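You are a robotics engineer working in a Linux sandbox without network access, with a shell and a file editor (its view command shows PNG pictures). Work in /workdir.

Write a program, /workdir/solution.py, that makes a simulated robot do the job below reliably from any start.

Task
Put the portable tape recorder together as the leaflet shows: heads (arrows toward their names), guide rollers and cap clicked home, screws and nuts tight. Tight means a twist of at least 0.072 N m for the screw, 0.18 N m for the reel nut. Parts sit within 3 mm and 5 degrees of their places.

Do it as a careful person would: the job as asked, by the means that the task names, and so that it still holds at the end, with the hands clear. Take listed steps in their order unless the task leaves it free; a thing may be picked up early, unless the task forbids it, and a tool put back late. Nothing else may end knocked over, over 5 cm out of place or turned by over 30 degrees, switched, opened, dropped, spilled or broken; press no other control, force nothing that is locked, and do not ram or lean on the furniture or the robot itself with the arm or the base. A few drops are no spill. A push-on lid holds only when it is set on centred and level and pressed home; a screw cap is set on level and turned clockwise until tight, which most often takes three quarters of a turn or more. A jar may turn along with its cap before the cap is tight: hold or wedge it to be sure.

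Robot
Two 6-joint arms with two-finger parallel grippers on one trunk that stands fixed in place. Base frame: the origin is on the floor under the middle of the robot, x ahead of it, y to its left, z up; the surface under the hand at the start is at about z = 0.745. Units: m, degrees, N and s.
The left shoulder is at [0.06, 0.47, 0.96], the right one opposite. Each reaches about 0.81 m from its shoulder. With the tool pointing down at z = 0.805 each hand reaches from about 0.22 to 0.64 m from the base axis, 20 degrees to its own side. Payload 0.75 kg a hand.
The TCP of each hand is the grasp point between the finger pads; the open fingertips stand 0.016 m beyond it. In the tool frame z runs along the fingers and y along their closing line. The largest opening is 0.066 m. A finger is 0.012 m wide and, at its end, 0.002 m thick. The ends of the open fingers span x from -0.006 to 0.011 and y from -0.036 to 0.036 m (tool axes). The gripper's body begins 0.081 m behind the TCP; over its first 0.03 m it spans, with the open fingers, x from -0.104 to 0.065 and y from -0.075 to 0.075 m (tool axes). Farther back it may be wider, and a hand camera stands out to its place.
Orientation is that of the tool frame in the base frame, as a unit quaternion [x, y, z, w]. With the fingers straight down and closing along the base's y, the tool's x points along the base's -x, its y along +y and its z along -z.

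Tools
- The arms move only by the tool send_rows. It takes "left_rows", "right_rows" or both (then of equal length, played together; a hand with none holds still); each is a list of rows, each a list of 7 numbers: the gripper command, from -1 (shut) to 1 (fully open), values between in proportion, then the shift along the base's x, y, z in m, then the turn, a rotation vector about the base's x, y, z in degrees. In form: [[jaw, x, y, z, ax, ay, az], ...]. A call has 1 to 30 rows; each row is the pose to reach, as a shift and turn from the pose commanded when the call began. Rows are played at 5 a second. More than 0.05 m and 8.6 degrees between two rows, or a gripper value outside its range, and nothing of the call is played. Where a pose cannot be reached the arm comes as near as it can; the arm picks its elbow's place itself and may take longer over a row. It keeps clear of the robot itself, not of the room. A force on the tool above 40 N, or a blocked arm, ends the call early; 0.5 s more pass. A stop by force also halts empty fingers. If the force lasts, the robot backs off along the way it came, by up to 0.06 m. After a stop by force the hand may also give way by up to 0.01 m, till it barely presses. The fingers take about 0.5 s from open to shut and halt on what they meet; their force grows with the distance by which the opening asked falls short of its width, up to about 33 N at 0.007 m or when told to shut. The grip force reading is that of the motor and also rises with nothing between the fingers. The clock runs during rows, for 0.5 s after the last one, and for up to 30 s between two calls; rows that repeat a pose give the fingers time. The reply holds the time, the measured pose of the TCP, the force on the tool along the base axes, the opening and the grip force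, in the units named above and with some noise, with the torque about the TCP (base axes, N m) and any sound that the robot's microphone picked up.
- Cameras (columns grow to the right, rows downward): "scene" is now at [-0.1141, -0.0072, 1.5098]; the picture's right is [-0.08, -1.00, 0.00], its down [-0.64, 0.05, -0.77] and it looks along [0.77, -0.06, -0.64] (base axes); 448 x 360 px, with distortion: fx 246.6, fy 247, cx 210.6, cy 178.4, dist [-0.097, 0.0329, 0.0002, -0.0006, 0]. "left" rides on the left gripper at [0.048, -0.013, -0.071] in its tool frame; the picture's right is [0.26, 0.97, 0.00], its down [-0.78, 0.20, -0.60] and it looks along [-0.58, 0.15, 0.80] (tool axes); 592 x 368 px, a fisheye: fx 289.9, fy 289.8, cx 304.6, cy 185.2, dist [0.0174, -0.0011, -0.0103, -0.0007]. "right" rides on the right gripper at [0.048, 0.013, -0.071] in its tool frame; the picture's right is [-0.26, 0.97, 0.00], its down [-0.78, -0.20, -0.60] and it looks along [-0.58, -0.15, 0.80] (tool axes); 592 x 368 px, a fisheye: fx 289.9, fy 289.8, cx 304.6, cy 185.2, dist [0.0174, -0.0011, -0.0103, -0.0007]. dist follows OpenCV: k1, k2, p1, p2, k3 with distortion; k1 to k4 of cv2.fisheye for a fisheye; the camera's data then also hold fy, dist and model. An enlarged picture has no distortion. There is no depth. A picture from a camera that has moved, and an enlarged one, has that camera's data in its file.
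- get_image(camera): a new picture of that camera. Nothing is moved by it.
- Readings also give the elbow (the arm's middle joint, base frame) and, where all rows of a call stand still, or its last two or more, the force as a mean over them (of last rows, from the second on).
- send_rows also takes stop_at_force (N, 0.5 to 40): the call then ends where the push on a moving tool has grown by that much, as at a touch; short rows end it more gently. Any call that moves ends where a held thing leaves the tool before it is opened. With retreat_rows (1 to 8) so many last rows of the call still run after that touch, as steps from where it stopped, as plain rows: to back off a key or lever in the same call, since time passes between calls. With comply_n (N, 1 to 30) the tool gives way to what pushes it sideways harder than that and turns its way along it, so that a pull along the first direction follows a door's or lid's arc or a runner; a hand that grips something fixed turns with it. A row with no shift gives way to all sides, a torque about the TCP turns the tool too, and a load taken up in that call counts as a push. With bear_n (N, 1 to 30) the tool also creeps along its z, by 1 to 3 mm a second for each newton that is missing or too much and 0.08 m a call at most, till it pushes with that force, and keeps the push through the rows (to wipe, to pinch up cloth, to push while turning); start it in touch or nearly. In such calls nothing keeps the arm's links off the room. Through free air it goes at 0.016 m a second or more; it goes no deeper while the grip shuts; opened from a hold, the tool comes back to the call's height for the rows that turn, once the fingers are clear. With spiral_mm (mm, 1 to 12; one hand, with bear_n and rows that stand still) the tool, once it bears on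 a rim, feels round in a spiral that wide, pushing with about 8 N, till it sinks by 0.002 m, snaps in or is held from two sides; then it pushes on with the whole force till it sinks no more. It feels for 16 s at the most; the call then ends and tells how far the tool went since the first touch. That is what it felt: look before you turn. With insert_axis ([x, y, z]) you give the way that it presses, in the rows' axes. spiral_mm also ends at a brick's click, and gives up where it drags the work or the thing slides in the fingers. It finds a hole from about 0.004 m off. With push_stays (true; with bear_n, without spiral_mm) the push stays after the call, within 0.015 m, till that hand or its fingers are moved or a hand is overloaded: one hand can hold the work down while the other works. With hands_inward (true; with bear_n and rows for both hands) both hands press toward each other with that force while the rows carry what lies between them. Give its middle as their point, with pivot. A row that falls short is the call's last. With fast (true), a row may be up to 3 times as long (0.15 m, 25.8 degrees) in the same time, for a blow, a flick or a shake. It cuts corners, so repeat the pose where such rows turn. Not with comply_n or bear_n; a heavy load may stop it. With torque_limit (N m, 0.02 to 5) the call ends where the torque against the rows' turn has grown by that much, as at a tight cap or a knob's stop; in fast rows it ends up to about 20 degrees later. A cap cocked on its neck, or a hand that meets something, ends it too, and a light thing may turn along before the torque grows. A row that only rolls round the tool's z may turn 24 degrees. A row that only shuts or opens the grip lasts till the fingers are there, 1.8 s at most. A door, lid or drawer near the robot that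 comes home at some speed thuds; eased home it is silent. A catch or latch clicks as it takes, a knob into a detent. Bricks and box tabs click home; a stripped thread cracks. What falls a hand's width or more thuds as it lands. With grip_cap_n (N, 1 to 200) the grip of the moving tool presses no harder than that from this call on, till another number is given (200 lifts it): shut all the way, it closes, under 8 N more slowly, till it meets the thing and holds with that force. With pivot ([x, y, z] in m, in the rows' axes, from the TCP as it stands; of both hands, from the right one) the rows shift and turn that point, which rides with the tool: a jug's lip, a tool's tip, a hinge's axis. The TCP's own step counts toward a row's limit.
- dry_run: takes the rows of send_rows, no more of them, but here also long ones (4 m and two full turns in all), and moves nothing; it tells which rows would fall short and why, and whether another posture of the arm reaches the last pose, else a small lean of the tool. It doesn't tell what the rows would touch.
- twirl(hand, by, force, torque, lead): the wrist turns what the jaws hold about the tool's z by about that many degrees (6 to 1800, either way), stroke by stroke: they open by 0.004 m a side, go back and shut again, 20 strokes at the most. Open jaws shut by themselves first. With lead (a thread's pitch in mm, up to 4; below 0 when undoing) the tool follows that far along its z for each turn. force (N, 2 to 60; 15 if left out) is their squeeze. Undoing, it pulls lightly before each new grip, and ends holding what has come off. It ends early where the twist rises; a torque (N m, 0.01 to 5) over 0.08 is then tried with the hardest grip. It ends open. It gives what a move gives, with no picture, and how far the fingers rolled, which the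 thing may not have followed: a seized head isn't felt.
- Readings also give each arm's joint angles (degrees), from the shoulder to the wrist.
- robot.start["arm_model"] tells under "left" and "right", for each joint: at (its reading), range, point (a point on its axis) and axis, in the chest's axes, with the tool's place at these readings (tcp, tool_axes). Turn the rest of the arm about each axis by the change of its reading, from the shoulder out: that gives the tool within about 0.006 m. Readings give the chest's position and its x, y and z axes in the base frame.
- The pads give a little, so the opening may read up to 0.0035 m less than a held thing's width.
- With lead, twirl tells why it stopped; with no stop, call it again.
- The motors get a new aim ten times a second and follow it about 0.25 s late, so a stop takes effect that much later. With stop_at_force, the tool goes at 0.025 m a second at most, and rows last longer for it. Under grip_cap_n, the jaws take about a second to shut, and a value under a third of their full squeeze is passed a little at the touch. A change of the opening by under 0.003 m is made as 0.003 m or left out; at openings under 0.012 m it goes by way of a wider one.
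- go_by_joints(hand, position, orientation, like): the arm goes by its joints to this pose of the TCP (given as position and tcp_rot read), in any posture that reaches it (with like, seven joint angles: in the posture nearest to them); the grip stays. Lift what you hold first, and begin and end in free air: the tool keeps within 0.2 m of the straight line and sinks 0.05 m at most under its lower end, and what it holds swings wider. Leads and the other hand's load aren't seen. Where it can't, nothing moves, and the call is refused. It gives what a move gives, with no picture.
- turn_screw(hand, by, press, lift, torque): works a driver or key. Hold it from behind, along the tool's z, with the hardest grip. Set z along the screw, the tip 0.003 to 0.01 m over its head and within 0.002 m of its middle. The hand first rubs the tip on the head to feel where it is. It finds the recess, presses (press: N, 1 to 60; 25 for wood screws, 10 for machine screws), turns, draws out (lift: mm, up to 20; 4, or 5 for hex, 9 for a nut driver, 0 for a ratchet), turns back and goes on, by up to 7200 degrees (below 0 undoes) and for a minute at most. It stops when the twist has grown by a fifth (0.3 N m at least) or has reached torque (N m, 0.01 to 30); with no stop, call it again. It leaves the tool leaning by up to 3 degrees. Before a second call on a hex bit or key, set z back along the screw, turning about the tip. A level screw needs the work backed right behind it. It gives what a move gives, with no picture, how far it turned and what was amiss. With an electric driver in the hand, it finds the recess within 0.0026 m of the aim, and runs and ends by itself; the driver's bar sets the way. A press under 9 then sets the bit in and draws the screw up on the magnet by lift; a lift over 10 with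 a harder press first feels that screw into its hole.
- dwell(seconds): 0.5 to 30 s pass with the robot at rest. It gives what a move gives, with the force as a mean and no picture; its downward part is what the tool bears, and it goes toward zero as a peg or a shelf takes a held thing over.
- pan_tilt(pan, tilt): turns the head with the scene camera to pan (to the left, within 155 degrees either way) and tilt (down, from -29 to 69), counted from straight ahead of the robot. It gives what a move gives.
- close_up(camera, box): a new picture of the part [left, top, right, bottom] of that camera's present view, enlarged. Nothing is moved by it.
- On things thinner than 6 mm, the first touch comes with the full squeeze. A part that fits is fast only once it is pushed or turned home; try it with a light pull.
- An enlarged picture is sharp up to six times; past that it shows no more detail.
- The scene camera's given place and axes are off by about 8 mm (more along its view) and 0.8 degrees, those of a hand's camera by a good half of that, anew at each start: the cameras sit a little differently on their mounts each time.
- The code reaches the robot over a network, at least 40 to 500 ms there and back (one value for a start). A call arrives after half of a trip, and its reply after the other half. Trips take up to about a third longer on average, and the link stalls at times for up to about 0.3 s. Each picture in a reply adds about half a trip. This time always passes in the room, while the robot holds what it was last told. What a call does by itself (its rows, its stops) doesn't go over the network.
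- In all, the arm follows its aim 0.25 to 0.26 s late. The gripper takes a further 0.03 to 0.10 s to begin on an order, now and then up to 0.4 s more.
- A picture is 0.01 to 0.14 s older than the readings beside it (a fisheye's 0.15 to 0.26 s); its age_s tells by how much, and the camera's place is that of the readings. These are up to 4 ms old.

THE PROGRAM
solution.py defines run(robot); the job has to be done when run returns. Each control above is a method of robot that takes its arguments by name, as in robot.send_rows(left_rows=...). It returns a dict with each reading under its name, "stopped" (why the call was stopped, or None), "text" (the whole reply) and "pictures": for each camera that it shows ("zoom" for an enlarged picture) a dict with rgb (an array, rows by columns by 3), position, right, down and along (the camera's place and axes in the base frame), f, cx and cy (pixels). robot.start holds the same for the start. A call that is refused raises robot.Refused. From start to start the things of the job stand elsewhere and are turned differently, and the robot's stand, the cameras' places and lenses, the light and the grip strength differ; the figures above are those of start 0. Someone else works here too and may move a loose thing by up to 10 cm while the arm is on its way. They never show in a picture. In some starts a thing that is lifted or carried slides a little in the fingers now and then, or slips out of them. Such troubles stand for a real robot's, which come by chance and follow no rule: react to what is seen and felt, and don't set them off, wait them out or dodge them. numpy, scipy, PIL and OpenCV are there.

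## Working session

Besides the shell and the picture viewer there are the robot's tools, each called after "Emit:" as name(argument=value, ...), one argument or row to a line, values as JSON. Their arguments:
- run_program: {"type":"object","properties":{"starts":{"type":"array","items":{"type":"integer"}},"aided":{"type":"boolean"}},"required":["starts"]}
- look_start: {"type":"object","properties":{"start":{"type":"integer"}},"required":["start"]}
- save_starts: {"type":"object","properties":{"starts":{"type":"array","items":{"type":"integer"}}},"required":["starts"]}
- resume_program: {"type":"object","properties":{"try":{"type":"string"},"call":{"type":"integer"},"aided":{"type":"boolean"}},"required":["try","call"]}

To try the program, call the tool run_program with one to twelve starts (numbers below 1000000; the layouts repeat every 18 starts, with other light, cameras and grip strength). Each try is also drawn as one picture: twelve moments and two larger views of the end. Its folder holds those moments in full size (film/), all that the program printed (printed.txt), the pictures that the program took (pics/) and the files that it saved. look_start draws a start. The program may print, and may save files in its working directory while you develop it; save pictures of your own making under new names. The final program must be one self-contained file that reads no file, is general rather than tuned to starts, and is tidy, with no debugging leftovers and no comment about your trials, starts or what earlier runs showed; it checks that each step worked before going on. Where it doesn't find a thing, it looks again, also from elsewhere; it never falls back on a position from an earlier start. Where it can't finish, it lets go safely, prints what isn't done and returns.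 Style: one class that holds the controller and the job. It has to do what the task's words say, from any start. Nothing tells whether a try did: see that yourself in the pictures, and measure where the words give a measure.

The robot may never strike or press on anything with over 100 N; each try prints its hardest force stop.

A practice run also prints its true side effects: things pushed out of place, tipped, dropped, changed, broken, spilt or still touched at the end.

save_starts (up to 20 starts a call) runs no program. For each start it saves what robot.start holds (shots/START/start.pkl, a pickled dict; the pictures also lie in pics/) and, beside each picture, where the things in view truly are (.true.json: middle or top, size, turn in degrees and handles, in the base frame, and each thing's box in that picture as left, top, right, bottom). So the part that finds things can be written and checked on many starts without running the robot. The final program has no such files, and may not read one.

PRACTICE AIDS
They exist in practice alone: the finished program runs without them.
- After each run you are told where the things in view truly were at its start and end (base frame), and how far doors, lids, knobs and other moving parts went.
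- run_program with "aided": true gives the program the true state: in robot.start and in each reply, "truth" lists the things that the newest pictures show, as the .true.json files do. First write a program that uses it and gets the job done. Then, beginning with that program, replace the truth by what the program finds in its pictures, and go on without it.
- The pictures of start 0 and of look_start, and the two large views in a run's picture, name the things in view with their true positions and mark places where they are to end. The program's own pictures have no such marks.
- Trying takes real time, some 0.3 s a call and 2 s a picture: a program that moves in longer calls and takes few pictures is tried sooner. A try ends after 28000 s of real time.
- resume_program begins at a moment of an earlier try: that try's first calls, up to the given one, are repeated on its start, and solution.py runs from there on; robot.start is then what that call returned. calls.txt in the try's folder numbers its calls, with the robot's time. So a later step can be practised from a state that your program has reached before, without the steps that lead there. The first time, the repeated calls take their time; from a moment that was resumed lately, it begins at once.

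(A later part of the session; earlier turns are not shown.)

```bash
cd /workdir; cat dev/src/e_robot.py | tail -c +29001; cat dev/dbg.py; cat dev/src/b_shapes.py
```

```text
1.5, 0.4, 1.5), (2, 4, 2)) if loose else spread((0.6, 0.3, 0.6), (1, 1.5, 1)),
                      spread((3, 0.4, 3), (2, 12, 2))):
            found = fit(view, thing.kind.shape, tool @ thing.pose, seen_from(inv(thing.pose) @ shift(z=12), doubt), 4)
            if found.score > (0.3 if doubt[0, 0] < (2 * MM) ** 2 else 0.45):
                thing.pose = inv(tool) @ found.pose
            if found.score > 0.55:
                break

    def release(self, hand):
        """Opens a little, then draws the hand straight up."""
        thing, tool = self.held, self.tool(hand)
        self.grip(hand, min(thing.kind.width + 9, 66))
        thing.pose, self.held = tool @ thing.pose, None
        self.lift(hand, 25)

    def put_down(self, hand, pose):
        thing = self.held
        self.travel(hand, shift(z=20) @ pose @ inv(thing.pose))
        self.sight_held(self.look(hand), True)
        goal = pose @ inv(thing.pose)
        self.settle(hand, shift(z=6) @ goal, 2)
        self.follow(hand, line(self.tool(hand), shift(z=-1.5) @ goal, 3))
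        self.release(hand)
        thing.pose, thing.level = pose, TABLE + DECK * (pose[2, 3] > TABLE + DECK / 2)

    def fetch(self, seat):
        """Takes a part for a seat in a grasp that suits it, handing it over or turning it on the table if need be."""
        if not any(thing.name == seat.name and not thing.seat for thing in self.things):
            self.search(seat.name)
        if seat.name == "head cover":
            self.sight_cover(next(thing for thing in self.things if thing.name == seat.name))
        barred = [leg for leg in self.barred if leg.name == seat.name]
        for attempt in range(8):
            options = []
            for thing in self.things:
                if thing.name == seat.name and not thing.seat:
                    reliefs = self.reliefs(thing)
                    goals, costs = seat_costs(seat, self.recorder(), reliefs)
                    options.append((first_leg(thing.kind, thing.pose, self.recorder() @ goals, costs, reliefs, self.bare, barred), thing))
            leg, thing = min(options, key=lambda option: option[0].cost)
            if not np.isfinite(leg.cost):
                if attempt > 1:
                    raise Mishap(f"there is no way to bring the {seat.name} to its place")
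                self.visit(thing, thing.pose[:3, 3])
            elif self.take(thing, leg):
                if leg.last:
                    return leg.hand, inv(self.recorder()) @ leg.end
                self.put_down(leg.hand, leg.end)
        raise Mishap(f"the {seat.name} could not be brought into a fit grasp")
import sys,pickle,time,glob,json; sys.path.insert(0,'/workdir/dev')
from main import *
import main
np.set_printoptions(precision=2,suppress=True,linewidth=200)
def sheet(ims,cols,name='/workdir/dev/m.png',size=None):
    if size: ims=[cv2.resize(i,size,interpolation=cv2.INTER_AREA) for i in ims]
    h=max(i.shape[0] for i in ims);w=max(i.shape[1] for i in ims);M=np.zeros((h*((len(ims)+cols-1)//cols),w*cols,3),np.uint8)
    for k,i in enumerate(ims): M[h*(k//cols):,w*(k%cols):][:i.shape[0],:i.shape[1]]=i
    cv2.imwrite(name,M[...,::-1])
def draw(view,shape,pose,im=None,col=(255,0,0),r=12):
    im=(np.sqrt(view.rgb/255)*255).astype(np.uint8) if im is None else im
    p,_=outline(view,shape,pose,4,2000)
    for u in pixels(view,carry(pose,p)): cv2.circle(im,tuple(np.round(u*16).astype(int).tolist()),r,col,-1,cv2.LINE_AA,4)
    return im
def truth_of(s):
    th={}
    for f in glob.glob(f'/workdir/shots/{s%18}/pics/*.true.json'):
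        d=json.load(open(f));d=d if isinstance(d,list) else d.get('things',d)
        for t in d: th[(t['name'],tuple(t['centre']))]=t
    return list(th.values())
def view_of(path):
    d=pickle.load(open('/workdir/runs/'+path+'.pkl','rb'))
    if 'jpg' in d: d['rgb']=np.ascontiguousarray(cv2.imdecode(d['jpg'],1)[...,::-1])
    v=make_view(d,d['pose'],placed(fingers_shape(d['gap'],75,1),d['tool']) if 'tool' in d else ());v.d=d;return v
def mmdeg(s): return (np.array(s)*[1e3,1e3,1e3,57.3,57.3,57.3]).round(1)


# ---------------------------------------------------------------- shapes
# A shape is a list of pieces. A piece has edges to look for (rows of two ends, the normals of the two faces that meet
# there, and whether the edge is sharp), or it is a convex lump that hides things, or a painted patch.

def piece(points, edges=np.zeros((0, 13)), planes=None, paint=None, facing=None):
    return [SimpleNamespace(points=points, edges=edges, planes=planes, paint=paint, facing=facing)]


def disc(radius, x=0, y=0, corners=24):
    angle = np.arange(corners) * 2 * np.pi / corners
    return np.c_[x + radius * np.cos(angle), y + radius * np.sin(angle)]


def oblong(x0, x1, y0, y1):
    return np.array([[x0, y0], [x1, y0], [x1, y1], [x0, y1]], float)


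def level(outline, z):
    return np.c_[outline, np.full(len(outline), float(z))] * MM


def lump(points, paint=None):
    return piece(points, planes=np.unique(ConvexHull(points).equations.round(6), axis=0), paint=paint)


def core(radius, z0, z1, paint=None, x=0, y=0):
    """The inside of a turned body: it hides and is painted, but has no edges of its own."""
    ring = disc(radius - 0.1, x, y, 32 if radius > 20 else 16)
    return lump(np.vstack([level(ring, z0), level(ring, z1)]), paint)


def mark(outline, z, paint=None):
    """A closed line on a face that looks up."""
    ring = level(outline, z)
    up = np.tile((0., 0., 1.), (len(ring), 1))
    return piece(ring, np.c_[ring, np.roll(ring, -1, 0), up, up, up[:, 2]], paint=paint, facing=up[0])


def loft(low, high, paint=None, rims=(True, True), creases=True):
    """The convex body between two level rings of corners that run anticlockwise."""
    next_low, next_high, one = np.roll(low, -1, 0), np.roll(high, -1, 0), np.ones((len(low), 1))
    side = unit(np.cross(next_low - low, high - low))
    before = np.roll(side, 1, 0)
    edges = [np.c_[low, high, side, before, creases & ((side * before).sum(1) < 0.8)]]
    if rims[0]:
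        edges.append(np.c_[low, next_low, side, one * (0, 0, -1), one * creases])
    if rims[1]:
        edges.append(np.c_[high, next_high, side, one * (0, 0, 1), one * creases])
    body = lump(np.vstack([low, high]), paint)
    body[0].edges = np.vstack(edges)
    return body


def prism(outline, z0, z1, paint=None, **options):
    return loft(level(outline, z0), level(outline, z1), paint, **options)


def lathe(profile, x=0, y=0):
    """The edges of a turned surface. Its profile (radius, z) has the material on its left; its ends are not edges."""
    profile = np.array(profile, float)
    corners = int(np.clip(12 * np.sqrt(profile[:, 0].max()), 20, 96))
    angle, one = (np.arange(corners) + 0.5) * 2 * np.pi / corners, np.ones((corners, 1))
    steps = unit(np.diff(profile, axis=0))
    faces = [np.c_[dz * np.cos(angle), dz * np.sin(angle), -dr * one] for dr, dz in steps]
    rings = [level(disc(radius, x, y, corners), z) for radius, z in profile]
    edges = [np.c_[rings[i], np.roll(rings[i], -1, 0), faces[i - 1], faces[i], one] for i in range(1, len(steps))]
    edges += [np.c_[rings[i], rings[i + 1], faces[i], np.roll(faces[i], 1, 0), 0 * one]
              for i in range(len(steps)) if steps[i, 1] > 0.1]
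    return piece(np.vstack(rings), np.vstack(edges))


def placed(shape, pose):
    axes, moved = pose[:3, :3], []
    for old in shape:
        edges, planes = old.edges, old.planes
        edges = np.c_[carry(pose, edges[:, :3]), carry(pose, edges[:, 3:6]),
                      edges[:, 6:9] @ axes.T, edges[:, 9:12] @ axes.T, edges[:, 12]]
        if planes is not None:
            normals = planes[:, :3] @ axes.T
            planes = np.c_[normals, planes[:, 3] - normals @ pose[:3, 3]]
        moved += piece(carry(pose, old.points), edges, planes, old.paint, None if old.facing is None else axes @ old.facing)
    return moved


def lumps(shape):
    return [each for each in shape if each.planes is not None]


def corners_of(shape):
    return np.vstack([each.points for each in lumps(shape)])


def barrel(radius, z0, z1):
    return [(0, z0), (radius - 0.8, z0), (radius, z0 + 0.8), (radius, z1 - 0.8), (radius - 0.8, z1)]


def bore(radius, top):
    return [(radius + 0.8, top), (radius, top - 0.8), (radius, top - 5)]


def pin(radius, z0, z1, x, y):
    return (lathe([(radius, z0), (radius, z1 - 1), (radius - 1, z1), (0, z1)], x, y)
            + core(radius, z0, z1 - 0.9, None, x, y))


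def head_shape(paint):
    half = np.array([(1.5, -8.8), (4, -8.5), (6.4, -7.6), (8.3, -6), (9, -3.3), (9, 8.8)])
    plan = np.r_[half, half[::-1] * (-1, 1)]
    body = prism(plan, 0.5, 18.4, paint) + mark(0.94 * plan, 19) + prism(oblong(-2, 2, -9.2, -8), 5.5, 13.5)
    peg = lathe([(0, -7.8), (2, -7.8), (4, -5.9), (3.8, 0)]) + core(3.87, -6.2, 0, "white") + core(2, -7.7, -6, "white")
    return body + peg + mark([(0, -7.1), (5.2, 2), (-5.2, 2)], 19.2, "red")


def cover_shape():
    holes = mark(disc(3.15, -64), 34) + mark(disc(3.15, 64), 34)
    walls = prism(oblong(-75, -72, -16.5, 16.5), 0, 34, "dark") + prism(oblong(72, 75, -16.5, 16.5), 0, 34, "dark")
    for wall in walls:
        wall.edges = wall.edges[np.minimum(wall.edges[:, 2], wall.edges[:, 5]) < 30 * MM]
    top = prism(oblong(-75, 75, -16.5, 16.5), 31, 34, "slate", rims=(False, True))
    back = prism(oblong(-75, 75, 14, 16.5), 0, 31, "dark", rims=(True, False))
    return top + walls + back + holes


def reel_shape():
    shape = lathe([(9, 11)] + bore(4.3, 11)) + core(63.5, 9.8, 10.1, "steel") + core(22, 0.1, 10)
    for z in (1.3, 11):
        shape += lathe([(55, z - 1.3), (63.5, z - 1.3), (63.5, z), (55, z)])
    outer, inner = np.radians(np.linspace(15.75, 104.25, 12)), np.radians(np.linspace(91.5, 28.5, 8))
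    window = mark(np.r_[np.c_[np.cos(outer), np.sin(outer)] * 55, np.c_[np.cos(inner), np.sin(inner)] * 21.2], 11, "gap")
    return shape + [each for angle in (0, 120, 240) for each in placed(window, turn("z", angle))]


def guide_shape():
    profile = barrel(12.5, 0, 18)
    profile[3:3] = [(12.5, 2.1), (10.4, 2.8), (10.4, 15.2), (12.5, 15.9)]
    return (lathe(profile + bore(3.2, 18))
            + core(12.5, 0.9, 2, "white") + core(10.4, 1, 17, "white") + core(12.5, 16, 17.1, "white"))


def screw_shape():
    return (lathe([(0, 0), (1.65, 0), (2.5, 0.85), (2.5, 15), (4.5, 15), (4.5, 19.5), (4, 20), (0, 20)])
            + core(2.5, 0.3, 15, "steel") + core(4.5, 15, 19.6, "steel"))


def pinch_roller_shape():
    return (lathe(barrel(14, 2, 14) + [(8.3, 14), (7.5, 13.2)]) + lathe(barrel(7.5, 13, 16)[2:] + bore(3.3, 16))
            + core(14, 2.5, 13.3, "dark") + core(7.5, 0, 15.1) + mark(disc(7.5), 15.2, "gold") + mark(disc(3.3), 15.2, "dark"))


def recorder_shape():
    """In the recorder's frame: the middle of the deck, x to the right and y to the back."""
    shape = mark(oblong(-148, 148, -103, 103), 0, "deck")
    shape += lump(np.vstack([level(oblong(-150, 150, -105, 105), z) for z in (-69.5, -2.5)]
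                            + [level(oblong(-148, 148, -103, 103), 0)]), "dark")
    shape += lump(np.vstack([level(oblong(-50, 115, -117, -105), z) for z in (-46, -22)]))
    shape += prism(oblong(-89, 53, -73, -47), 0, 8, "dark")
    for side in (-1, 1):
        shape += lathe([(3.9, 0), (3.9, 23.5), (0, 23.5)], 72 * side, 42) + core(3.9, 0, 23.4, None, 72 * side, 42)
        shape += pin(2.6, 23.5, 36.5, 72 * side, 42) + pin(2.92, 0, 17.3, 126 * side, -50)
        shape += mark(disc(2.87, 140.4 * side, 95), 0) + mark(disc(2.87, 140.4 * side, -95), 0)
    shape += pin(2.92, 0, 22, 85, -57) + pin(2.92, 0, 24, 85, -81)
    for x in (-52, -18, 16):
        shape += mark(disc(4.07, x, -60), 8)
    for x in (-82, 46):
        shape += lathe([(6.5, 8), (6.5, 30.7), (0, 30.7)], x, -60) + core(6.5, 8, 30.6, None, x, -60)
        shape += mark(disc(2.45, x, -60), 30.7)
    shape += lump(np.vstack([level(oblong(-70, 34, -93, -81), z) for z in (-1, 0.05)]))
    for x0, x1 in ((-69, -35), (-35, -1.4), (-1.4, 33)):
        shape += mark(oblong(x0, x1, -91.6, -82.1), 0)
    return shape


def finger_rings(gap, side, z, margin=0.0, shutting=0):
    """A finger's cross-section (mm) at a height z of the tool frame; its tip is at z = 16."""
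    back = 16 - z
    inner, outer = max(gap - shutting, 0) / 2 + 0.094 * back - margin, gap / 2 + 1.57 + 0.443 * back + margin
    return oblong(-2.08 - 0.358 * back - margin, 7.9 + 0.19 * back + margin, *sorted((side * inner, side * outer)))


def fingers_shape(gap, length=38, margin=0.0):
    return [each for side in (-1, 1) for each in loft(
        level(finger_rings(gap, side, 16 - length, margin), 16 - length),
        level(finger_rings(gap, side, 16, margin), 16 + margin), rims=(False, True), creases=False)]


def hand_points(gap):
    """Points all over the hand in the tool frame, as it shuts by 10 mm: those near the fingertips, and the rest."""
    def rim(ring, z, count):
        return np.vstack([level(np.linspace(a, b, count, endpoint=False), z) for a, b in zip(ring, np.roll(ring, -1, 0))])

    tips = [rim(finger_rings(gap, side, z, shutting=10), z, 2 + (z < 10)) for side in (-1, 1) for z in (16, 12, 8, 3, -3, -10)]
    rest = [rim(finger_rings(gap, side, z, shutting=10), z, 3) for side in (-1, 1) for z in (-20, -32, -44, -56)]
    rest += [rim(oblong(-20, 20, -75, 75), z, 8) for z in (-81, -100)]
    rest += [rim(oblong(46, 65, -22, 22), z, 3) for z in (-73, -92)]
    rest += [rim(oblong(x - 10, x, -22, 22), z, 3) for x, z in ((-95, -96), (-75, -104), (-55, -113), (-104, -117))]
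    rest += [rim(oblong(-32, 32, -32, 32), z, 2) for z in (-130, -170, -210)]
    return np.vstack(tips), np.vstack(rest)


# ---------------------------------------------------------------- parts
# A part's frame lies on its axis, with z up as it is fitted. The fingers take it across `width` at the height `grip`
# and may reach `room` past that. It leads with its end at `lead`, and is the same after a turn by `period`.

def kind(shape, width=0, grip=0, room=6, bite=9, period=10, lead=0, rests=((0, 0),), perches=(), usual=1, sides=(0,),
         offset=0, scale=None):
    corners = corners_of(shape)
    middle = np.array([0, 0, (corners[:, 2].min() + corners[:, 2].max()) / 2])

    def lying(tilt, side):
        pose = turn("y", tilt) @ turn("z", side) @ frame(origin=-middle)
        return frame(origin=(0, 0, -carry(pose, corners)[:, 2].min())) @ pose

    radius = np.linalg.norm(corners - middle, axis=1).max()
    holds = np.array([turn("z", side) @ shift(0, offset, grip) @ turn("z", flip) for side in sides for flip in (0, 180)])
    return SimpleNamespace(shape=shape, width=width, room=room, bite=bite, period=period, lead=lead, holds=holds,
                           rests=[lying(*each) for each in rests], perches=[lying(*each) for each in perches], usual=usual,
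                           middle=middle, radius=radius, scale=scale or radius / MM)


UPRIGHT, LYING, INVERTED = (0, 0), (90, 0), (180, 0)
HEAD = dict(width=18, grip=8.5, room=7, bite=2, period=360, lead=-8, rests=(LYING, (90, 180), (90, -90), INVERTED),
            perches=((90, 90), (116, 0), (116, 180)), usual=2, sides=(0, 90))
KINDS = {
    "erase head": kind(head_shape("dark"), **HEAD),
    "record head": kind(head_shape("silver"), **HEAD),
    "playback head": kind(head_shape("gold"), **HEAD),
    "head cover": kind(cover_shape(), 33, 32, period=360, scale=35),
    "screw": kind(screw_shape(), 9, 17.5, 3.3, rests=((81, 0),), perches=(INVERTED,), scale=7),
    "capstan sleeve": kind(lathe(barrel(7, 0, 20) + bore(3.3, 20)) + core(7, 0.5, 19.1, "gold")
                           + mark(disc(3.3), 19.2, "dark"), 14, 14, perches=(LYING,)),
    "pinch roller": kind(pinch_roller_shape(), 28, 11, 4, perches=(LYING,)),
    "roller cap": kind(lathe(barrel(9, 0, 12) + [(0, 12)]) + core(9, 0.5, 11.3, "blue"), 18, 8, perches=(LYING, INVERTED)),
    "guide roller": kind(guide_shape(), 25, 14, 7, perches=(LYING,)),
    "reel table": kind(lathe(barrel(27, 0, 14) + bore(4.3, 14)) + core(27, 0.5, 13.1, "dark"), 54, 9, 7),
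    "empty reel": kind(reel_shape(), 8.5, 9, 7, period=120, sides=(-30, -50, -10), offset=59.25),
    "reel nut": kind(lathe([(0, 5), (13.1, 5), (13.1, 15)] + bore(3.3, 15)) + core(13.1, 5, 14.8, "red")
                     + core(7, 0, 5, "red"), 26.5, 10.5, 7, perches=(LYING, INVERTED)),
}
CLUTTER = {
    "block": kind(prism(oblong(-100, 100, -18, 18), 0, 10, "gold"), period=180, scale=35),
    "screwdriver": kind(placed(lathe([(3, -115), (3, -10), (12, -10), (16, 50), (15, 85), (0, 90)]) + core(3, -115, -10, "steel")
                               + core(14, -10, 15, "red") + core(16, 15, 75, "dark") + core(15, 75, 90, "red"), turn("y", 90)),
                        period=360, scale=30),
}
THINGS = {**KINDS, **CLUTTER}
RECORDER = kind(recorder_shape(), period=360, scale=120)
DECK_TOP = prism(oblong(-148, 148, -103, 103), -1, 0)
PIN_PAIRS = [(72, 42, 16), (126, -50, 13)]


def seat(name, x, y, z, mouth, rest=0, task="set", pitch=0, through=None):
    """A part's place in the recorder's frame, the height at which it meets its pin or hole, and how far above its
    place it stops until it is pressed or screwed home."""
    return SimpleNamespace(name=name, pose=shift(x, y, z), clear=mouth - z - KINDS[name].lead, rest=rest, task=task, pitch=pitch,
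                           through=through)


LEAFLET = [
    [seat(name, x, -60, 8, 8, 6.5, "click") for name, x in (("erase head", -52), ("record head", -18), ("playback head", 16))],
    [seat("head cover", -18, -60, 0, 31)],
    [seat("screw", x, -60, 19, 34, 5, "screw", 0.8, "head cover") for x in (-82, 46)],
    [seat("capstan sleeve", 85, -57, 0, 22), seat("pinch roller", 85, -81, 0, 24), seat("roller cap", 85, -81, 16, 24, 4, "click")],
    [seat("guide roller", x, -50, 0, 17.3, 5, "click") for x in (-126, 126)],
    [seat("reel table", x, 42, 0, 36.5) for x in (-72, 72)],
    [seat("empty reel", x, 42, 14, 36.5) for x in (-72, 72)],
    [seat("reel nut", x, 42, 25, 36.5, 5.5, "screw", 1) for x in (-72, 72)],
]
SEATS = [each for step in LEAFLET for each in step]
```

```bash
cd /workdir; cat dev/src/c_vision.py
```

```text
# ---------------------------------------------------------------- fitting shapes to edges
# A view is a pinhole picture with the camera's pose, and with screens: shapes in the world that hide things from it.

def make_view(picture, pose, screens=()):
    return SimpleNamespace(rgb=picture["rgb"], f=picture["f"], centre=np.array([picture["cx"], picture["cy"]]),
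                           size=np.array(picture["rgb"].shape[1::-1]), pose=pose, screens=list(screens), maps={})


def camera_pose(picture):
    u, _, v = np.linalg.svd(np.array([picture["right"], picture["down"], picture["along"]], float).T)
    return frame(u @ v, picture["position"])


def project(view, points):
    """Pixels of points in the camera's frame."""
    return points[..., :2] / np.maximum(points[..., 2:], 1e-3) * view.f + view.centre


def pixels(view, points):
    """Pixels of points in the world."""
    return project(view, carry(inv(view.pose), points))


def ground(view, pixel, height):
    """Where the rays through pixels meet a level plane."""
    flat = (np.asarray(pixel, float) - view.centre) / view.f
    ray = np.concatenate([flat, np.ones_like(flat[..., :1])], -1) @ view.pose[:3, :3].T
    return view.pose[:3, 3] + ray * (height - view.pose[2, 3]) / np.minimum(ray[..., 2:], -1e-3)


def hidden(points, eye, shape):
    gone, rays = np.zeros(len(points), bool), points - eye
    length = np.linalg.norm(rays, axis=1)
    for body in lumps(shape):
        middle = body.points.mean(0)
        miss = (middle - eye) @ (middle - eye) - (rays @ (middle - eye) / length) ** 2
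        near = np.flatnonzero(~gone & (miss < ((body.points - middle) ** 2).sum(1).max()))
        if len(near):
            rate = rays[near] @ body.planes[:, :3].T
            share = -(body.planes[:, 3] + 1.5e-4 + body.planes[:, :3] @ eye) / np.where(abs(rate) < 1e-12, 1e-12, rate)
            gone[near] = np.where(rate < 0, share, 0).max(1) < np.where(rate >= 0, share, 1).min(1).clip(max=1)
    return gone


def outline(view, shape, pose, step=5, most=500):
    """Evenly spaced points on a shape's visible edges and their directions, in the shape's frame."""
    edges, local = np.vstack([each.edges for each in shape]), inv(view.pose) @ pose
    eye = inv(local)[:3, 3]
    first, second = (((eye - edges[:, :3]) * edges[:, i:i + 3]).sum(1) > 0 for i in (6, 9))
    edges = edges[np.where(edges[:, 12] > 0, first | second, first != second)]
    run = edges[:, 3:6] - edges[:, :3]
    cuts = np.ceil(np.linalg.norm(run, axis=1) / (4 * MM)).astype(int).clip(1)
    edge = np.repeat(np.arange(len(edges)), cuts)
    run = (run / cuts[:, None])[edge]
    start = edges[edge, :3] + run * (np.arange(len(edge)) - np.repeat(np.cumsum(cuts) - cuts, cuts))[:, None]
    ends = carry(local, start), carry(local, start + run)
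    a, b = (project(view, end) for end in ends)
    shown = (np.minimum(ends[0][:, 2], ends[1][:, 2]) > 0.015) & (abs(a + b - view.size) < view.size + 40).all(1)
    length = np.linalg.norm(b - a, axis=1) * shown
    total = np.cumsum(length)
    if length.sum() < step:
        return np.zeros((0, 3)), np.zeros((0, 3))
    step = max(step, total[-1] / most)
    marks = np.arange(step / 2, total[-1], step)
    at = np.searchsorted(total, marks)
    points = start[at] + run[at] * (1 - (total[at] - marks) / length[at])[:, None]
    seen = (abs(2 * project(view, carry(local, points)) - view.size) < view.size - 8).all(1)
    seen[seen] = ~hidden(points[seen], eye, shape)
    seen[seen] = ~hidden(carry(pose, points[seen]), view.pose[:3, 3], view.screens)
    return points[seen], unit(run[at][seen])


def tones(view):
    if "tones" not in view.maps:
        view.maps["tones"] = cv2.GaussianBlur(np.sqrt(view.rgb.astype(np.float32) + 6) * 12, (0, 0), 0.8)
    return view.maps["tones"]


def across(view, local, points, directions):
    """The pixels of edge points and the edges' normals in the picture."""
    spots = project(view, carry(local, points))
    along = unit(project(view, carry(local, points + 1e-4 * directions)) - spots)
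    return spots, np.c_[-along[:, 1], along[:, 0]]


def slopes(view, local, points, normals):
    """How far (px) each point moves along its normal for a step of the shape."""
    seen = carry(local, points)
    gain = np.c_[normals, -(normals * seen[:, :2]).sum(1) / seen[:, 2]] * (view.f / seen[:, 2:]) @ local[:3, :3]
    return np.c_[gain, np.cross(points, gain)]


def probe(view, spots, normals, reach):
    """The strongest edges along each normal: their offsets (px) and strengths (0 to 1)."""
    steps, along, profiles = np.arange(-reach - 2, reach + 3, dtype=np.float32), normals[:, ::-1] * (1, -1), []
    for aside in (-2, 0, 2):
        grid = ((spots + aside * along)[:, None] + steps[:, None] * normals[:, None]).astype(np.float32)
        profiles.append(cv2.remap(tones(view), grid, None, cv2.INTER_LINEAR, borderMode=cv2.BORDER_REPLICATE))
    mean = sum(profiles) / 3
    rise = np.sqrt(((mean[:, 2:] - mean[:, :-2]) ** 2).mean(2)) / 2
    skew = np.sqrt(((profiles[2] - profiles[0])[:, 2:-2] ** 2).mean(2)) / 4
    before, here, after = rise[:, :-2], rise[:, 1:-1], rise[:, 2:]
    offsets = steps[2:-2] + (0.5 * (before - after) / np.minimum(before - 2 * here + after, -1e-6)).clip(-1, 1)
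    strength = np.maximum(here - 1.5 * skew - 0.4, 0) * ((here > before) & (here >= after))
    best = np.argsort(-strength, 1)[:, :6]
    return np.take_along_axis(offsets, best, 1), np.take_along_axis(strength / (strength + 2), best, 1)


def rivals(spots, normals):
    """For each edge point, the nearest point of a parallel edge on either side: its index, its offset (px) along the
    normal, and whether its own normal runs the same way (1) or not (-1)."""
    along, alike = normals[:, ::-1] * (1, -1), normals @ normals.T
    ahead, aside = (axis @ spots.T - (axis * spots).sum(1)[:, None] for axis in (normals, along))
    abreast = (abs(aside) < 2.1) & (abs(alike) > 0.9) & ~np.eye(len(spots), dtype=bool)
    gaps = np.stack([np.where(abreast & (side * ahead > 0), ahead, side * 1e3) for side in (-1, 1)])
    index = abs(gaps).argmin(2)
    return index, np.take_along_axis(gaps, index[..., None], 2)[..., 0], np.sign(alike[np.arange(len(spots)), index])


def refine(view, shape, pose, prior, trust, reaches):
    """Pulls a shape's edges onto the picture's, each of which counts only for the nearest of them. The score is the share
    that the picture bears out; either edge of a bevel will do for both."""
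    for reach in reaches:
        points, directions = outline(view, shape, pose, 4)
        if len(points) < 8:
            return SimpleNamespace(pose=pose, score=0.0, information=np.zeros((6, 6)), points=0)
        local = inv(view.pose) @ pose
        spots, normals = across(view, local, points, directions)
        offsets, strength = probe(view, spots, normals, reach)
        gain, step, home = slopes(view, local, points, normals), np.zeros(6), apart(pose, prior)
        rows, (rival, gap, sense) = np.arange(len(points)), rivals(spots, normals)

        def claims():
            moves = gain @ step
            miss = offsets - moves[:, None]
            return miss, strength * (abs(miss) <= abs(offsets - (gap + sense * moves[rival])[..., None])).all(0)

        for blur in np.geomspace(reach * 0.6, max(reach * 0.15, 0.8), 7):
            miss, own = claims()
            likely = own * np.exp(-0.5 * (miss / blur) ** 2)
            best = likely.argmax(1)
            weight = likely[rows, best] / (likely[rows, best] + 0.15) / max(blur, 1.5) ** 2 / 2
            information = gain.T @ (gain * weight[:, None])
            step = step + np.linalg.solve(information + trust, gain.T @ (weight * miss[rows, best]) + trust @ (home - step))
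        pose = nudged(pose, step)
    miss, own = claims()
    support = (np.minimum(own / 0.4, 1) * np.exp(-0.5 * (miss / 1.3) ** 2)).max(1)
    bevel = (np.linalg.norm(np.cross(points[rival] - points, directions), axis=2) < 1.5 * MM) & (abs(gap) < 9)
    score = np.maximum(support, (support[rival] * bevel).max(0)).mean()
    return SimpleNamespace(pose=pose, score=score, information=information, points=len(points))


def edge_distances(view):
    """For eight directions, each half-size pixel's distance (px) from the nearest edge of that direction."""
    if "distances" not in view.maps:
        small = cv2.resize(tones(view), None, fx=0.5, fy=0.5, interpolation=cv2.INTER_AREA)
        gx, gy = cv2.Sobel(small, cv2.CV_32F, 1, 0), cv2.Sobel(small, cv2.CV_32F, 0, 1)
        channel = (gx * gx + gy * gy).argmax(2)[..., None]
        gx, gy = (np.take_along_axis(g, channel, 2)[..., 0] for g in (gx, gy))
        edges = cv2.Canny((gx * 4).astype(np.int16), (gy * 4).astype(np.int16), 45, 90, L2gradient=True) > 0
        sector = np.arctan2(gy, gx) * 8 / np.pi
        view.maps["distances"] = 2 * np.stack([
            cv2.distanceTransform(np.uint8(~edges | (abs(wrapped(sector - k, 8)) > 0.9)), cv2.DIST_L2, 3).clip(max=999)
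            for k in range(8)])
    return view.maps["distances"]


def seek(view, shape, pose, covariance, keep):
    """A few likely poses around a guess, by a random search that matches the directions of edges."""
    points, directions = outline(view, shape, pose, 4, 160)
    if len(points) < 8:
        return []
    local, distances, chance = inv(view.pose) @ pose, edge_distances(view), np.random.default_rng(0)
    spots, normals = across(view, local, points, directions)
    sector = np.round(np.arctan2(normals[:, 1], normals[:, 0]) * 8 / np.pi).astype(int) % 8
    root = np.linalg.cholesky(covariance + 1e-14 * np.eye(6))
    gain = np.vstack([slopes(view, local, points, np.tile(axis, (len(points), 1))) @ root for axis in np.eye(2)])
    sway, modes = np.linalg.eigh(gain.T @ gain / len(points))
    root, sway = root @ modes, np.sqrt(np.maximum(sway, 1e-9))

    def misfit(draws, cap):
        steps = draws @ root.T
        axes = local[:3, :3] @ Rotation.from_rotvec(steps[:, 3:]).as_matrix()
        moved = points.astype(np.float32) @ axes.transpose(0, 2, 1).astype(np.float32)
        cell = ((project(view, moved + carry(local, steps[:, None, :3])) + 0.5) / 2).astype(np.int32)
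        inside = cell.clip(0, (distances.shape[2] - 1, distances.shape[1] - 1))
        miss = np.minimum(distances[sector, inside[..., 1], inside[..., 0]] / cap, 1)
        return np.where((cell == inside).all(2), miss, 0.8).mean(1) + 0.004 * (draws ** 2).sum(1)

    cap = np.clip(sway.max() / 2, 3, max(0.3 * np.sqrt(spots.var(0).sum()), 4))
    draws = chance.standard_normal((1000 * keep, 6)) * np.where(sway > 0.7 * cap, 1.3, 0.4)
    for count in (24, 10, keep):
        best = []
        for draw in draws[np.argsort(misfit(draws, cap))[:400]]:
            if len(best) < count and all(np.linalg.norm((draw - other) * sway) > 0.7 * cap for other in best):
                best.append(draw)
        jog = chance.standard_normal((60 * len(best), 6)) * np.minimum(0.3 * cap / sway, 0.7)
        jog[::60] = 0
        draws, cap = np.repeat(best, 60, 0) + jog, max(0.6 * cap, 3)
    return [nudged(pose, root @ draw) for draw in best]


def fit(view, shape, guess, covariance, keep=4):
    """The pose of a shape near a guess whose uncertainty is given in the shape's own frame."""
    trust = np.linalg.inv(covariance + 1e-12 * np.eye(6))
    starts = [guess] + (seek(view, shape, guess, covariance, keep) if keep else [])
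    trials = [refine(view, shape, start, guess, trust, (9, 4)) for start in starts]
    steps = [apart(guess, trial.pose) for trial in trials]
    best = np.argmax([trial.score - 0.004 * step @ trust @ step for trial, step in zip(trials, steps)])
    return refine(view, shape, trials[best].pose, guess, trust, (4, 3))


# ---------------------------------------------------------------- finding things by their colours

def sigmoid(x):
    return 0.5 + 0.5 * np.tanh(x / 2)


def tints(view):
    """Each pixel's lightness, redness and blueness, on a log scale."""
    logs = np.log(cv2.GaussianBlur(view.rgb.astype(np.float32), (0, 0), 1) + 6)
    return np.dstack([logs.mean(2), logs[..., 0] - logs[..., 1], logs[..., 2] - logs[..., 1]])


def mat_tint(view):
    """The tint of the green mat, which all other colours are measured against; None if too little of it shows."""
    tint = tints(view)[::4, ::4].reshape(-1, 3)
    green = (tint[:, 1] < -0.02) & (tint[:, 2] < 0.08) & (tint[:, 1] + tint[:, 2] < -0.15) & (tint[:, 0] > 3.7)
    return np.median(tint[green], 0) if green.mean() > 0.1 else None


def silhouette(view, shape, margin=0):
    """The pixels that a shape in the world covers."""
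    mask = np.zeros(view.size[::-1], np.uint8)
    for body in lumps(shape):
        points = carry(inv(view.pose), body.points)
        if points[:, 2].max() > 0.01:
            points[:, 2] = points[:, 2].clip(0.01)
            cv2.fillConvexPoly(mask, cv2.convexHull(np.int32(project(view, points))), 1)
    return cv2.dilate(mask, np.ones((2 * margin + 1,) * 2, np.uint8)) > 0


def add_paints(view, mat, deck=None):
    """Gives the view a map (0 to 200) of how well each pixel agrees with each paint, and a mask of what is not bare
    ground. The ground is the mat and, where a mask of it is given, the deck."""
    tint = tints(view) - mat.astype(np.float32)
    near = np.float32((np.hypot(tint[..., 1], tint[..., 2]) < 0.07) & (abs(tint[..., 0]) < 0.6))[..., None]
    small = cv2.GaussianBlur(cv2.resize(np.dstack([tint * near, near]), None, fx=1 / 8, fy=1 / 8, interpolation=cv2.INTER_AREA), (0, 0), 6)
    tint -= cv2.resize(small[..., :3] / (small[..., 3:] + 0.03), tuple(view.size))
    light, red, blue = np.moveaxis(tint, 2, 0)
    green = np.exp(-(np.hypot(red, blue) / 0.08) ** 2)
    bare = np.minimum(green, sigmoid((0.35 - light) / 0.08) * sigmoid((light + 1.1) / 0.1))
    if deck is not None and deck.any():
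        away = (tint[deck] - np.median(tint[deck], 0)) / (0.2, 0.06, 0.06)
        bare[deck] = green[deck] = np.exp(-(away ** 2).sum(1))
    rough = sigmoid((cv2.GaussianBlur(abs(light - cv2.GaussianBlur(light, (0, 0), 2)), (0, 0), 1.5) - 0.05) / 0.01)
    grey = np.exp(-(np.hypot(red - 0.15, blue - 0.17) / 0.22) ** 4) * (1 - bare)
    dim, bright = sigmoid((-0.3 - light) / 0.12), sigmoid((light - 0.3) / 0.1)
    yellow = sigmoid((red - blue - 0.3) / 0.06) * sigmoid((-blue - 0.4 * red + 0.05) / 0.06)
    mirror = np.maximum(0.15 + 0.5 * (1 - bare), 0.7 * rough)
    glare = sigmoid((view.rgb[..., 1].astype(np.float32) - 225) / 8)
    paints = {
        "ground": green, "gap": np.maximum(green, 0.5), "white": grey * (0.5 - 0.3 * dim + 0.5 * bright), "deck": grey * (1 - dim),
        "dark": np.maximum(grey * (0.45 + 0.55 * dim) * (1 - 0.7 * bright), 0.6 * dim * green),
        "steel": np.maximum(grey, mirror), "silver": np.maximum(grey * (1 - 0.5 * dim), mirror + 0.15 * green),
        "gold": np.maximum.reduce([yellow, 0.5 * grey * bright, 0.9 * glare]), "red": sigmoid((red - 0.45) / 0.07) * (1 - yellow),
        "blue": sigmoid((blue - red - 0.45) / 0.08), "slate": np.exp(-(np.hypot(red - 0.09, blue - 0.19) / 0.11) ** 4)}
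    view.paints = {name: np.uint8(200 * paint) for name, paint in paints.items()}
    view.stuff = cv2.GaussianBlur(bare * (1 - 0.8 * rough), (0, 0), 1.2) < 0.45
    view.lit_mat, view.light, view.white = (green > 0.5) & (light > -0.6), np.float16(light), grey * bright > 0.5


def blank(view, mask):
    """Takes pixels that are accounted for out of the search."""
    view.stuff = cv2.morphologyEx(np.uint8(view.stuff & ~mask), cv2.MORPH_OPEN, cv2.getStructuringElement(cv2.MORPH_ELLIPSE, (5, 5))) > 0
    for name, paint in view.paints.items():
        paint[mask] = 140 if name == "ground" else 70


def stencils(view, shape, pose, corner, zoom, size):
    """The masks of a shape's paints in a patch of the picture, and of the bare ground around it."""
    local, names, labels = inv(view.pose) @ pose, ["ground"], np.zeros((size, size), np.uint8)
    eye = inv(local)[:3, 3]
    bodies = sorted(lumps(shape), key=lambda body: -np.linalg.norm(body.points.mean(0) - eye))
    patches = [each for each in shape if each.facing is not None and each.facing @ (eye - each.points[0]) > 0]
    on_top = [body for body in bodies if patches and body.points[:, 2].min() >= patches[0].points[0, 2] - 1e-6]
    for each in bodies + patches + on_top:
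        if each.paint:
            names += [each.paint] * (each.paint not in names)
            spots = np.int32((project(view, carry(local, each.points)) - corner) * zoom * 16)
            cv2.fillPoly(labels, [cv2.convexHull(spots) if each.facing is None else spots], names.index(each.paint), shift=4)
    masks = {name: labels == i for i, name in enumerate(names)}
    masks["ground"] &= cv2.dilate(labels, cv2.getStructuringElement(cv2.MORPH_ELLIPSE, (7, 7))) > 0
    weights = {name: mask.sum() ** 0.7 for name, mask in masks.items() if mask.any()}
    total = sum(weights.values())
    return {name: np.float32(masks[name] * (weight / total / masks[name].sum())) for name, weight in weights.items()}


def match(view, thing, poses, reach):
    """Slides each of some poses with one middle over the level within reach (m): the best colour score and pose of each."""
    middle = carry(poses[0], thing.middle)
    depth = carry(inv(view.pose), middle)[2]
    zoom = min(18 * depth / (view.f * thing.radius) * max(1, thing.radius / 0.04) ** 0.5, 1)
    half = int(1.35 * thing.radius * view.f / depth * zoom) + 5
    slide = int(np.ceil(reach * view.f / depth * zoom))
    corner, side = pixels(view, middle) - half / zoom, 2 * (half + slide) + 1
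    warp = np.c_[zoom * np.eye(2), slide - zoom * corner]
    spectra, found, size = {}, [], (fft.next_fast_len(side, True),) * 2
    for pose in poses:
        total = np.zeros((size[0], size[1] // 2 + 1), np.complex64)
        for name, stencil in stencils(view, thing.shape, pose, corner, zoom, 2 * half + 1).items():
            if name not in spectra:
                spectra[name] = fft.rfft2(np.float32(cv2.warpAffine(view.paints[name], warp, (side, side), borderValue=60)) / 200 + 1e-4, size)
            total += spectra[name] * fft.rfft2(stencil, size).conj()
        _, best, _, at = cv2.minMaxLoc(fft.irfft2(total, size)[:2 * slide + 1, :2 * slide + 1].copy())
        there = ground(view, pixels(view, middle) + (np.array(at) - slide) / zoom, middle[2])
        found.append((best, frame(origin=there - middle) @ pose))
    return found


def find(view, thing, rests, place, reach, doubt, keep=0, expected=None):
    """The best account of a thing in one of some rests within reach of a place; doubt is in mm and degrees."""
    found, results = [], []
    for index, rest in enumerate(rests):
        round_view = thing.period < 90 and abs(rest[2, 2]) > 0.9
        yaws = [0] if round_view else np.arange(0, 360 if thing.period < 90 else thing.period, 15 if thing.radius < 0.07 else 6)
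        odd = 0.05 * (index >= thing.usual if expected is None else expected[2, :3] @ rest[2, :3] < 0.97) * (thing.period > 90)
        odd += 0.05 * (index >= len(thing.rests))
        found += [(score - odd, odd, pose) for score, pose in match(view, thing, frame(origin=place) @ turn("z", yaws) @ rest, reach)]
    found.sort(key=lambda each: -each[0])
    for score, odd, pose in found:
        if results and (score < max(found[0][0] - 0.15, 0.45) or len(results) > 13):
            break
        if all(np.linalg.norm(apart(pose, other.pose)[3:]) > 0.2 for other in results):
            middle = frame(origin=carry(pose, thing.middle))
            result = fit(view, thing.shape, pose, seen_from(inv(pose) @ middle, spread(*doubt)), keep)
            result.colour = match(view, thing, [result.pose], 0)[0][0] - odd
            results.append(result)
    points = max(np.mean([result.points for result in results]), 1)
    return max(results, key=lambda result: result.colour + 0.8 * (result.score - 0.5) * (result.points / points if thing.radius > 0.05 else 1))


def candidates(view, thing, height, count):
    """Places on a level where a thing's main paint shows: so many that stand out, and each lone blob of a fit size."""
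    main = max(lumps(thing.shape), key=lambda body: bool(body.paint) * np.ptp(body.points, axis=0).sum()).paint
    paint = np.float32(view.paints["deck" if thing is RECORDER else main] * view.stuff) / 200
    size = thing.scale * MM * view.f / np.linalg.norm(ground(view, view.size / 2, height) - view.pose[:3, 3])
    zoom = min(6 / size, 1)
    inside, around = (cv2.resize(each, None, fx=zoom, fy=zoom, interpolation=cv2.INTER_AREA) for each in (paint, np.float32(view.stuff)))
    contrast = cv2.GaussianBlur(inside, (0, 0), 0.6 * size * zoom) - 0.8 * cv2.GaussianBlur(around, (0, 0), 1.5 * size * zoom)
    _, blobs, stats, middles = cv2.connectedComponentsWithStats(np.uint8(view.stuff))
    areas, painted = stats[:, cv2.CC_STAT_AREA], np.bincount(blobs.ravel(), paint.ravel())
    spots = list(middles[(areas > 0.5 * size ** 2) & (areas < 9 * size ** 2) & (painted > 0.2 * areas)])
    for _ in range(count):
        _, peak, _, at = cv2.minMaxLoc(contrast)
        cv2.circle(contrast, at, int(1.5 * size * zoom), 0, -1)
        if peak > 0.03 and all(np.linalg.norm(spot - np.array(at) / zoom) > 0.6 * size for spot in spots):
            spots.append((np.array(at) + 0.5) / zoom)
    return [np.r_[ground(view, spot, height + thing.rests[0][2, 3] + 5 * MM)[:2], height] for spot in spots]


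def stitch(tiles, f=1200):
    """One picture from enlargements that a resting camera took."""
    corners = np.array([(np.array([(0, 0), tile["rgb"].shape[1::-1]]) - (tile["cx"], tile["cy"])) * f / tile["f"] for tile in tiles])
    low, size = corners[:, 0].min(0), np.ptp(corners, axis=(0, 1)).astype(int)
    total = np.zeros((size[1], size[0], 4), np.float32)
    for tile, corner in zip(tiles, corners[:, 0]):
        weight = np.minimum.outer(*(np.minimum(np.arange(n), np.arange(n)[::-1]) for n in tile["rgb"].shape[:2]))
        weight = weight.clip(0.01, 20)[..., None]
        layer = np.dstack([tile["rgb"] * weight, weight]).astype(np.float32)
        total += cv2.warpAffine(layer, np.c_[np.eye(2) * f / tile["f"], corner - low], tuple(size))
    return dict(tiles[0], rgb=np.uint8(total[..., :3] / total[..., 3:].clip(1e-6)), f=f, cx=-low[0], cy=-low[1])


def table_mask(view):
    """The pixels of the table top, with what lies on it. Things may cut off small patches of its mat from the rest."""
    bare = cv2.morphologyEx(np.uint8(view.lit_mat), cv2.MORPH_OPEN, np.ones((9, 9), np.uint8))
    _, labels, stats, middles = cv2.connectedComponentsWithStats(bare)
    shares = stats[1:, cv2.CC_STAT_AREA] / stats[1:, cv2.CC_STAT_AREA].max()
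    corner = ground(view, cv2.findNonZero(np.uint8(np.isin(labels, 1 + np.flatnonzero(shares > 0.1))))[::20, 0], TABLE).min(0)
    within = (ground(view, middles[1:], TABLE) > corner)[:, :2].all(1)
    large = np.isin(labels, 1 + np.flatnonzero(within & (shares > 0.004)))
    hull = cv2.fillConvexPoly(np.zeros_like(bare), cv2.convexHull(cv2.findNonZero(np.uint8(large))), 1)
    return cv2.erode(hull, np.ones((7, 7), np.uint8)) > 0


def overhead(view, mask):
    """A mask of pixels on the table's level as a mask of the cells of a relief."""
    square = np.float32([(200, 500), (600, 500), (600, 1000), (200, 1000)])
    spots = pixels(view, np.c_[square * MM + MAP_CORNER, np.full(4, TABLE)])
    return cv2.warpPerspective(np.uint8(mask), cv2.getPerspectiveTransform(np.float32(spots), square[:, ::-1].copy()), MAP_SIZE[::-1]) > 0


def floor_of(view, table):
    """The relief of what is left in a view when all known things are blanked, and the mask of its bare cells."""
    floor = np.full(MAP_SIZE, TABLE, np.float32)
    for mask, least, height in ((view.light > -0.25, 7, 0.02), (view.white, 35, 0.2)):
        floor[cv2.morphologyEx(np.uint8(overhead(view, view.stuff & mask)), cv2.MORPH_OPEN, np.ones((least, least), np.uint8)) > 0] = TABLE + height
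    mat = overhead(view, table)
    beside = cv2.distanceTransform(np.uint8(~mat), cv2.DIST_L2, 3) * (np.arange(MAP_SIZE[1]) < mat.any(0).argmax() + 20)
    for distance, height in SIDE_TABLE:
        floor[beside > distance] = height
    trunk = floor[:int((TRUNK_FRONT - MAP_CORNER[0]) / MM)]
    np.maximum(trunk, TRUNK_TOP, out=trunk)
    return floor, mat & (floor < TABLE + MM)


def closed_side(view, pose):
    """How strongly a view tells that the cover lies as its pose says (above 0) or the other way round (below 0).
    Its closed side darkens downward; its open side is darker, and darkest at the top."""
    eye = carry(inv(pose), view.pose[:3, 3])
    side = np.c_[np.linspace(-55, 55, 40), np.full(40, 16.5 * np.sign(eye[1]))]
    points = carry(pose, np.vstack([level(side, z) for z in (27, 22, 10, 5)]))
    spots = pixels(view, points)
    shown = (~hidden(points, view.pose[:3, 3], view.screens) & (abs(2 * spots - view.size) < view.size).all(1)).reshape(4, -1).all(0)
    if shown.sum() < 12 or abs(eye[1]) - 16.5 * MM < 0.15 * eye[2]:
        return 0
    light = cv2.remap(np.float32(view.light), np.float32(spots).reshape(4, -1, 2), None, cv2.INTER_LINEAR)
    upper, lower = np.median(light[:2, shown]), np.median(light[2:, shown])
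    return np.sign(eye[1]) * (upper - lower + 0.15 * upper + 0.15)


def wrong_shade(view, name, pose):
    """How surely (0 to 1) a head is too light to be the black one, or too dark to be the silver one."""
    sense = {"erase head": 1, "record head": -1}.get(name)
    body = silhouette(view, placed(THINGS[name].shape[:1], pose))
    return sigmoid(sense * (np.percentile(np.float32(view.light[body]), 25) + 0.68) / 0.12) if sense and body.any() else 0


def find_recorder(view):
    places = candidates(view, RECORDER, TABLE, 3)
    found = [find(view, RECORDER, RECORDER.rests, place, 0.12, (8, 2), 4) for place in places]
    return max(found, key=lambda result: result.colour + result.score, default=None)


def find_things(view, wanted, height, refuted=()):
    """The likeliest poses for a list of kinds' names. Large things and clear cases are settled first, and blanked."""
    things, missing, taken, tried = THINGS, list(wanted), [], {}
    large = sorted((name for name in things if things[name].radius > 0.025), key=lambda name: -things[name].radius)
    small = sorted(set(things) - set(large), key=lambda name: (things[name].period, name))
    rounds = [([name], 1.25) for name in large] + [(large, 0.95)] + [([name], 1.27) for name in small] + [(small, 1.1), (small, 0.85)]
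    for names, least in rounds:
        options, thorough = [], least < 1
        _, blobs, stats, _ = cv2.connectedComponentsWithStats(np.uint8(view.stuff))
        for name in (name for name in names if name in missing):
            thing = things[name]
            for place in candidates(view, thing, height, missing.count(name) + 3 * thorough):
                key = (name, thorough, *(place / 0.003).round())
                if key not in tried:
                    rests = thing.rests + thing.perches if thorough else thing.rests[:thing.usual]
                    tried[key] = find(view, thing, rests, place, 0.8 * thing.radius, ((2, 2, 1), (0.4, 0.4, 6)))
                result = tried[key]
                mask = silhouette(view, placed(lumps(thing.shape), result.pose), 3)
                labels, counts = np.unique(blobs[mask & view.stuff], return_counts=True)
                share = counts.sum() / max(stats[labels, cv2.CC_STAT_AREA].sum(), 1)
                doubted = sum(other == name and np.linalg.norm(spot - result.pose[:3, 3]) < thing.radius for other, spot in refuted)
                result.merit = result.colour + 0.4 * result.score + 0.3 * share - 0.15 * doubted
                result.merit -= 0.3 * wrong_shade(view, name, result.pose)
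                options += [(name, result, mask)] * int(result.merit > least)
        for name, result, mask in sorted(options, key=lambda option: -option[1].merit):
            if name in missing and view.stuff[mask].mean() > 0.3:
                missing.remove(name)
                taken.append((name, result))
                view.stuff &= ~silhouette(view, placed(lumps(things[name].shape), result.pose), 11 if name in large else 5)
                blank(view, mask)
    return taken
```

```bash
cd /workdir; grep -v '##' runs/029_start160/log.txt | grep -n -E 'MISHAP|=====|MEASURE (head cover|screw)|state at|SURVEY|END' | cut -c1-220 | tail -50
```

```text
24:    89 SURVEY 19 rec [516.1 -66.9 814.2] -89.78 err [ 0.4 -0.2  0.2 -1.  -0.2 -4.1] [-0.5 -0.2  0.   1.5  0.1 -1.1] [ 13.6 -16.5  -0.3   0.   -0.1  -0.7] cpu 42.23 MB 312
25:    89 ===== erase head 0 insert
26:    89 state at call 37
27:    89 ===== erase head 0 insert
28:    89 state at call 37
96:   250 ===== erase head 0 finish
97:   250 state at call 132
98:   250 ===== record head 1 insert
99:   250 state at call 132
156:   378 ===== record head 1 finish
157:   378 state at call 218
158:   378 ===== playback head 2 insert
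159:   378 state at call 218
209:   483 ===== playback head 2 finish
210:   483 state at call 289
211:   483 ===== head cover 3 insert
212:   483 state at call 289
245:   557   MEASURE head cover True 0.98 [1.1 0.2 1.5] yaw 0.07 tilt 0.19 truth []
246:   557 ===== head cover 3 finish
247:   557 state at call 341
248:   557 ===== screw 4 insert
249:   557 state at call 341
262:   584   MEASURE head cover True 0.77 [-0.1 -1.2  1.7] yaw -0.88 tilt 0.64 truth []
267:   589   MEASURE head cover True 0.79 [ 0.1 -1.1  2.9] yaw -0.02 tilt 0.27 truth []
277:   616   MEASURE screw True 0.58 [-0.  -0.1  3.2] yaw -0.17 tilt 0.65 truth []
278:   616 ===== screw 5 insert
279:   616 state at call 389
292:   649   MEASURE head cover True 0.84 [-0.1  0.4 -0.3] yaw 0.07 tilt 0.59 truth []
297:   652   MEASURE head cover True 0.86 [-0.2  0.  -1. ] yaw -0.04 tilt 0.48 truth []
307:   668   MEASURE screw True 0.78 [0.1 0.  3.5] yaw -0.31 tilt 0.47 truth []
308:   668 ===== screw 4 finish
309:   668 state at call 427
310:   668 MISHAP screw: the screw cannot be gripped on its place
316:   676 SURVEY 19 rec [515.7 -67.3 814.1] -89.84 err [ 0.3 -0.1  0.2 -1.  -0.2 -4.1] [-0.6 -0.3  0.2  1.6  0.  -1. ] [ 13.9 -16.9  -0.4   0.1  -0.1  -0.8] cpu 94.01 MB 312
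317:   676 ===== screw 4 finish
318:   676 state at call 440
319:   676 MISHAP screw: the screw cannot be gripped on its place
324:   676 SURVEY 19 rec [515.7 -67.3 814.1] -89.84 err [ 0.3 -0.1  0.2 -1.  -0.2 -4.1] [-0.6 -0.3  0.2  1.6  0.  -1. ] [ 13.9 -16.9  -0.4   0.1  -0.1  -0.8] cpu 107.0 MB 312
325:   676 ===== screw 4 finish
326:   676 state at call 449
327:   676 MISHAP screw: the screw cannot be gripped on its place
332:   676 SURVEY 19 rec [515.7 -67.3 814.1] -89.84 err [ 0.3 -0.1  0.2 -1.  -0.2 -4.1] [-0.6 -0.3  0.2  1.6  0.  -1. ] [ 13.9 -16.9  -0.4   0.1  -0.1  -0.8] cpu 120.22 MB 312
333:   676 ===== screw 4 finish
334:   676 state at call 458
335:   676 MISHAP screw: the screw cannot be gripped on its place
340:   676 SURVEY 19 rec [515.7 -67.3 814.1] -89.84 err [ 0.3 -0.1  0.2 -1.  -0.2 -4.1] [-0.6 -0.3  0.2  1.6  0.  -1. ] [ 13.9 -16.9  -0.4   0.1  -0.1  -0.8] cpu 134.02 MB 312
341:   676 ===== screw 4 finish
342:   676 state at call 467
343:   676 MISHAP screw: the screw cannot be gripped on its place
346:   676 END 4 done; mishaps 5 cpu 134.28 MB 312
```

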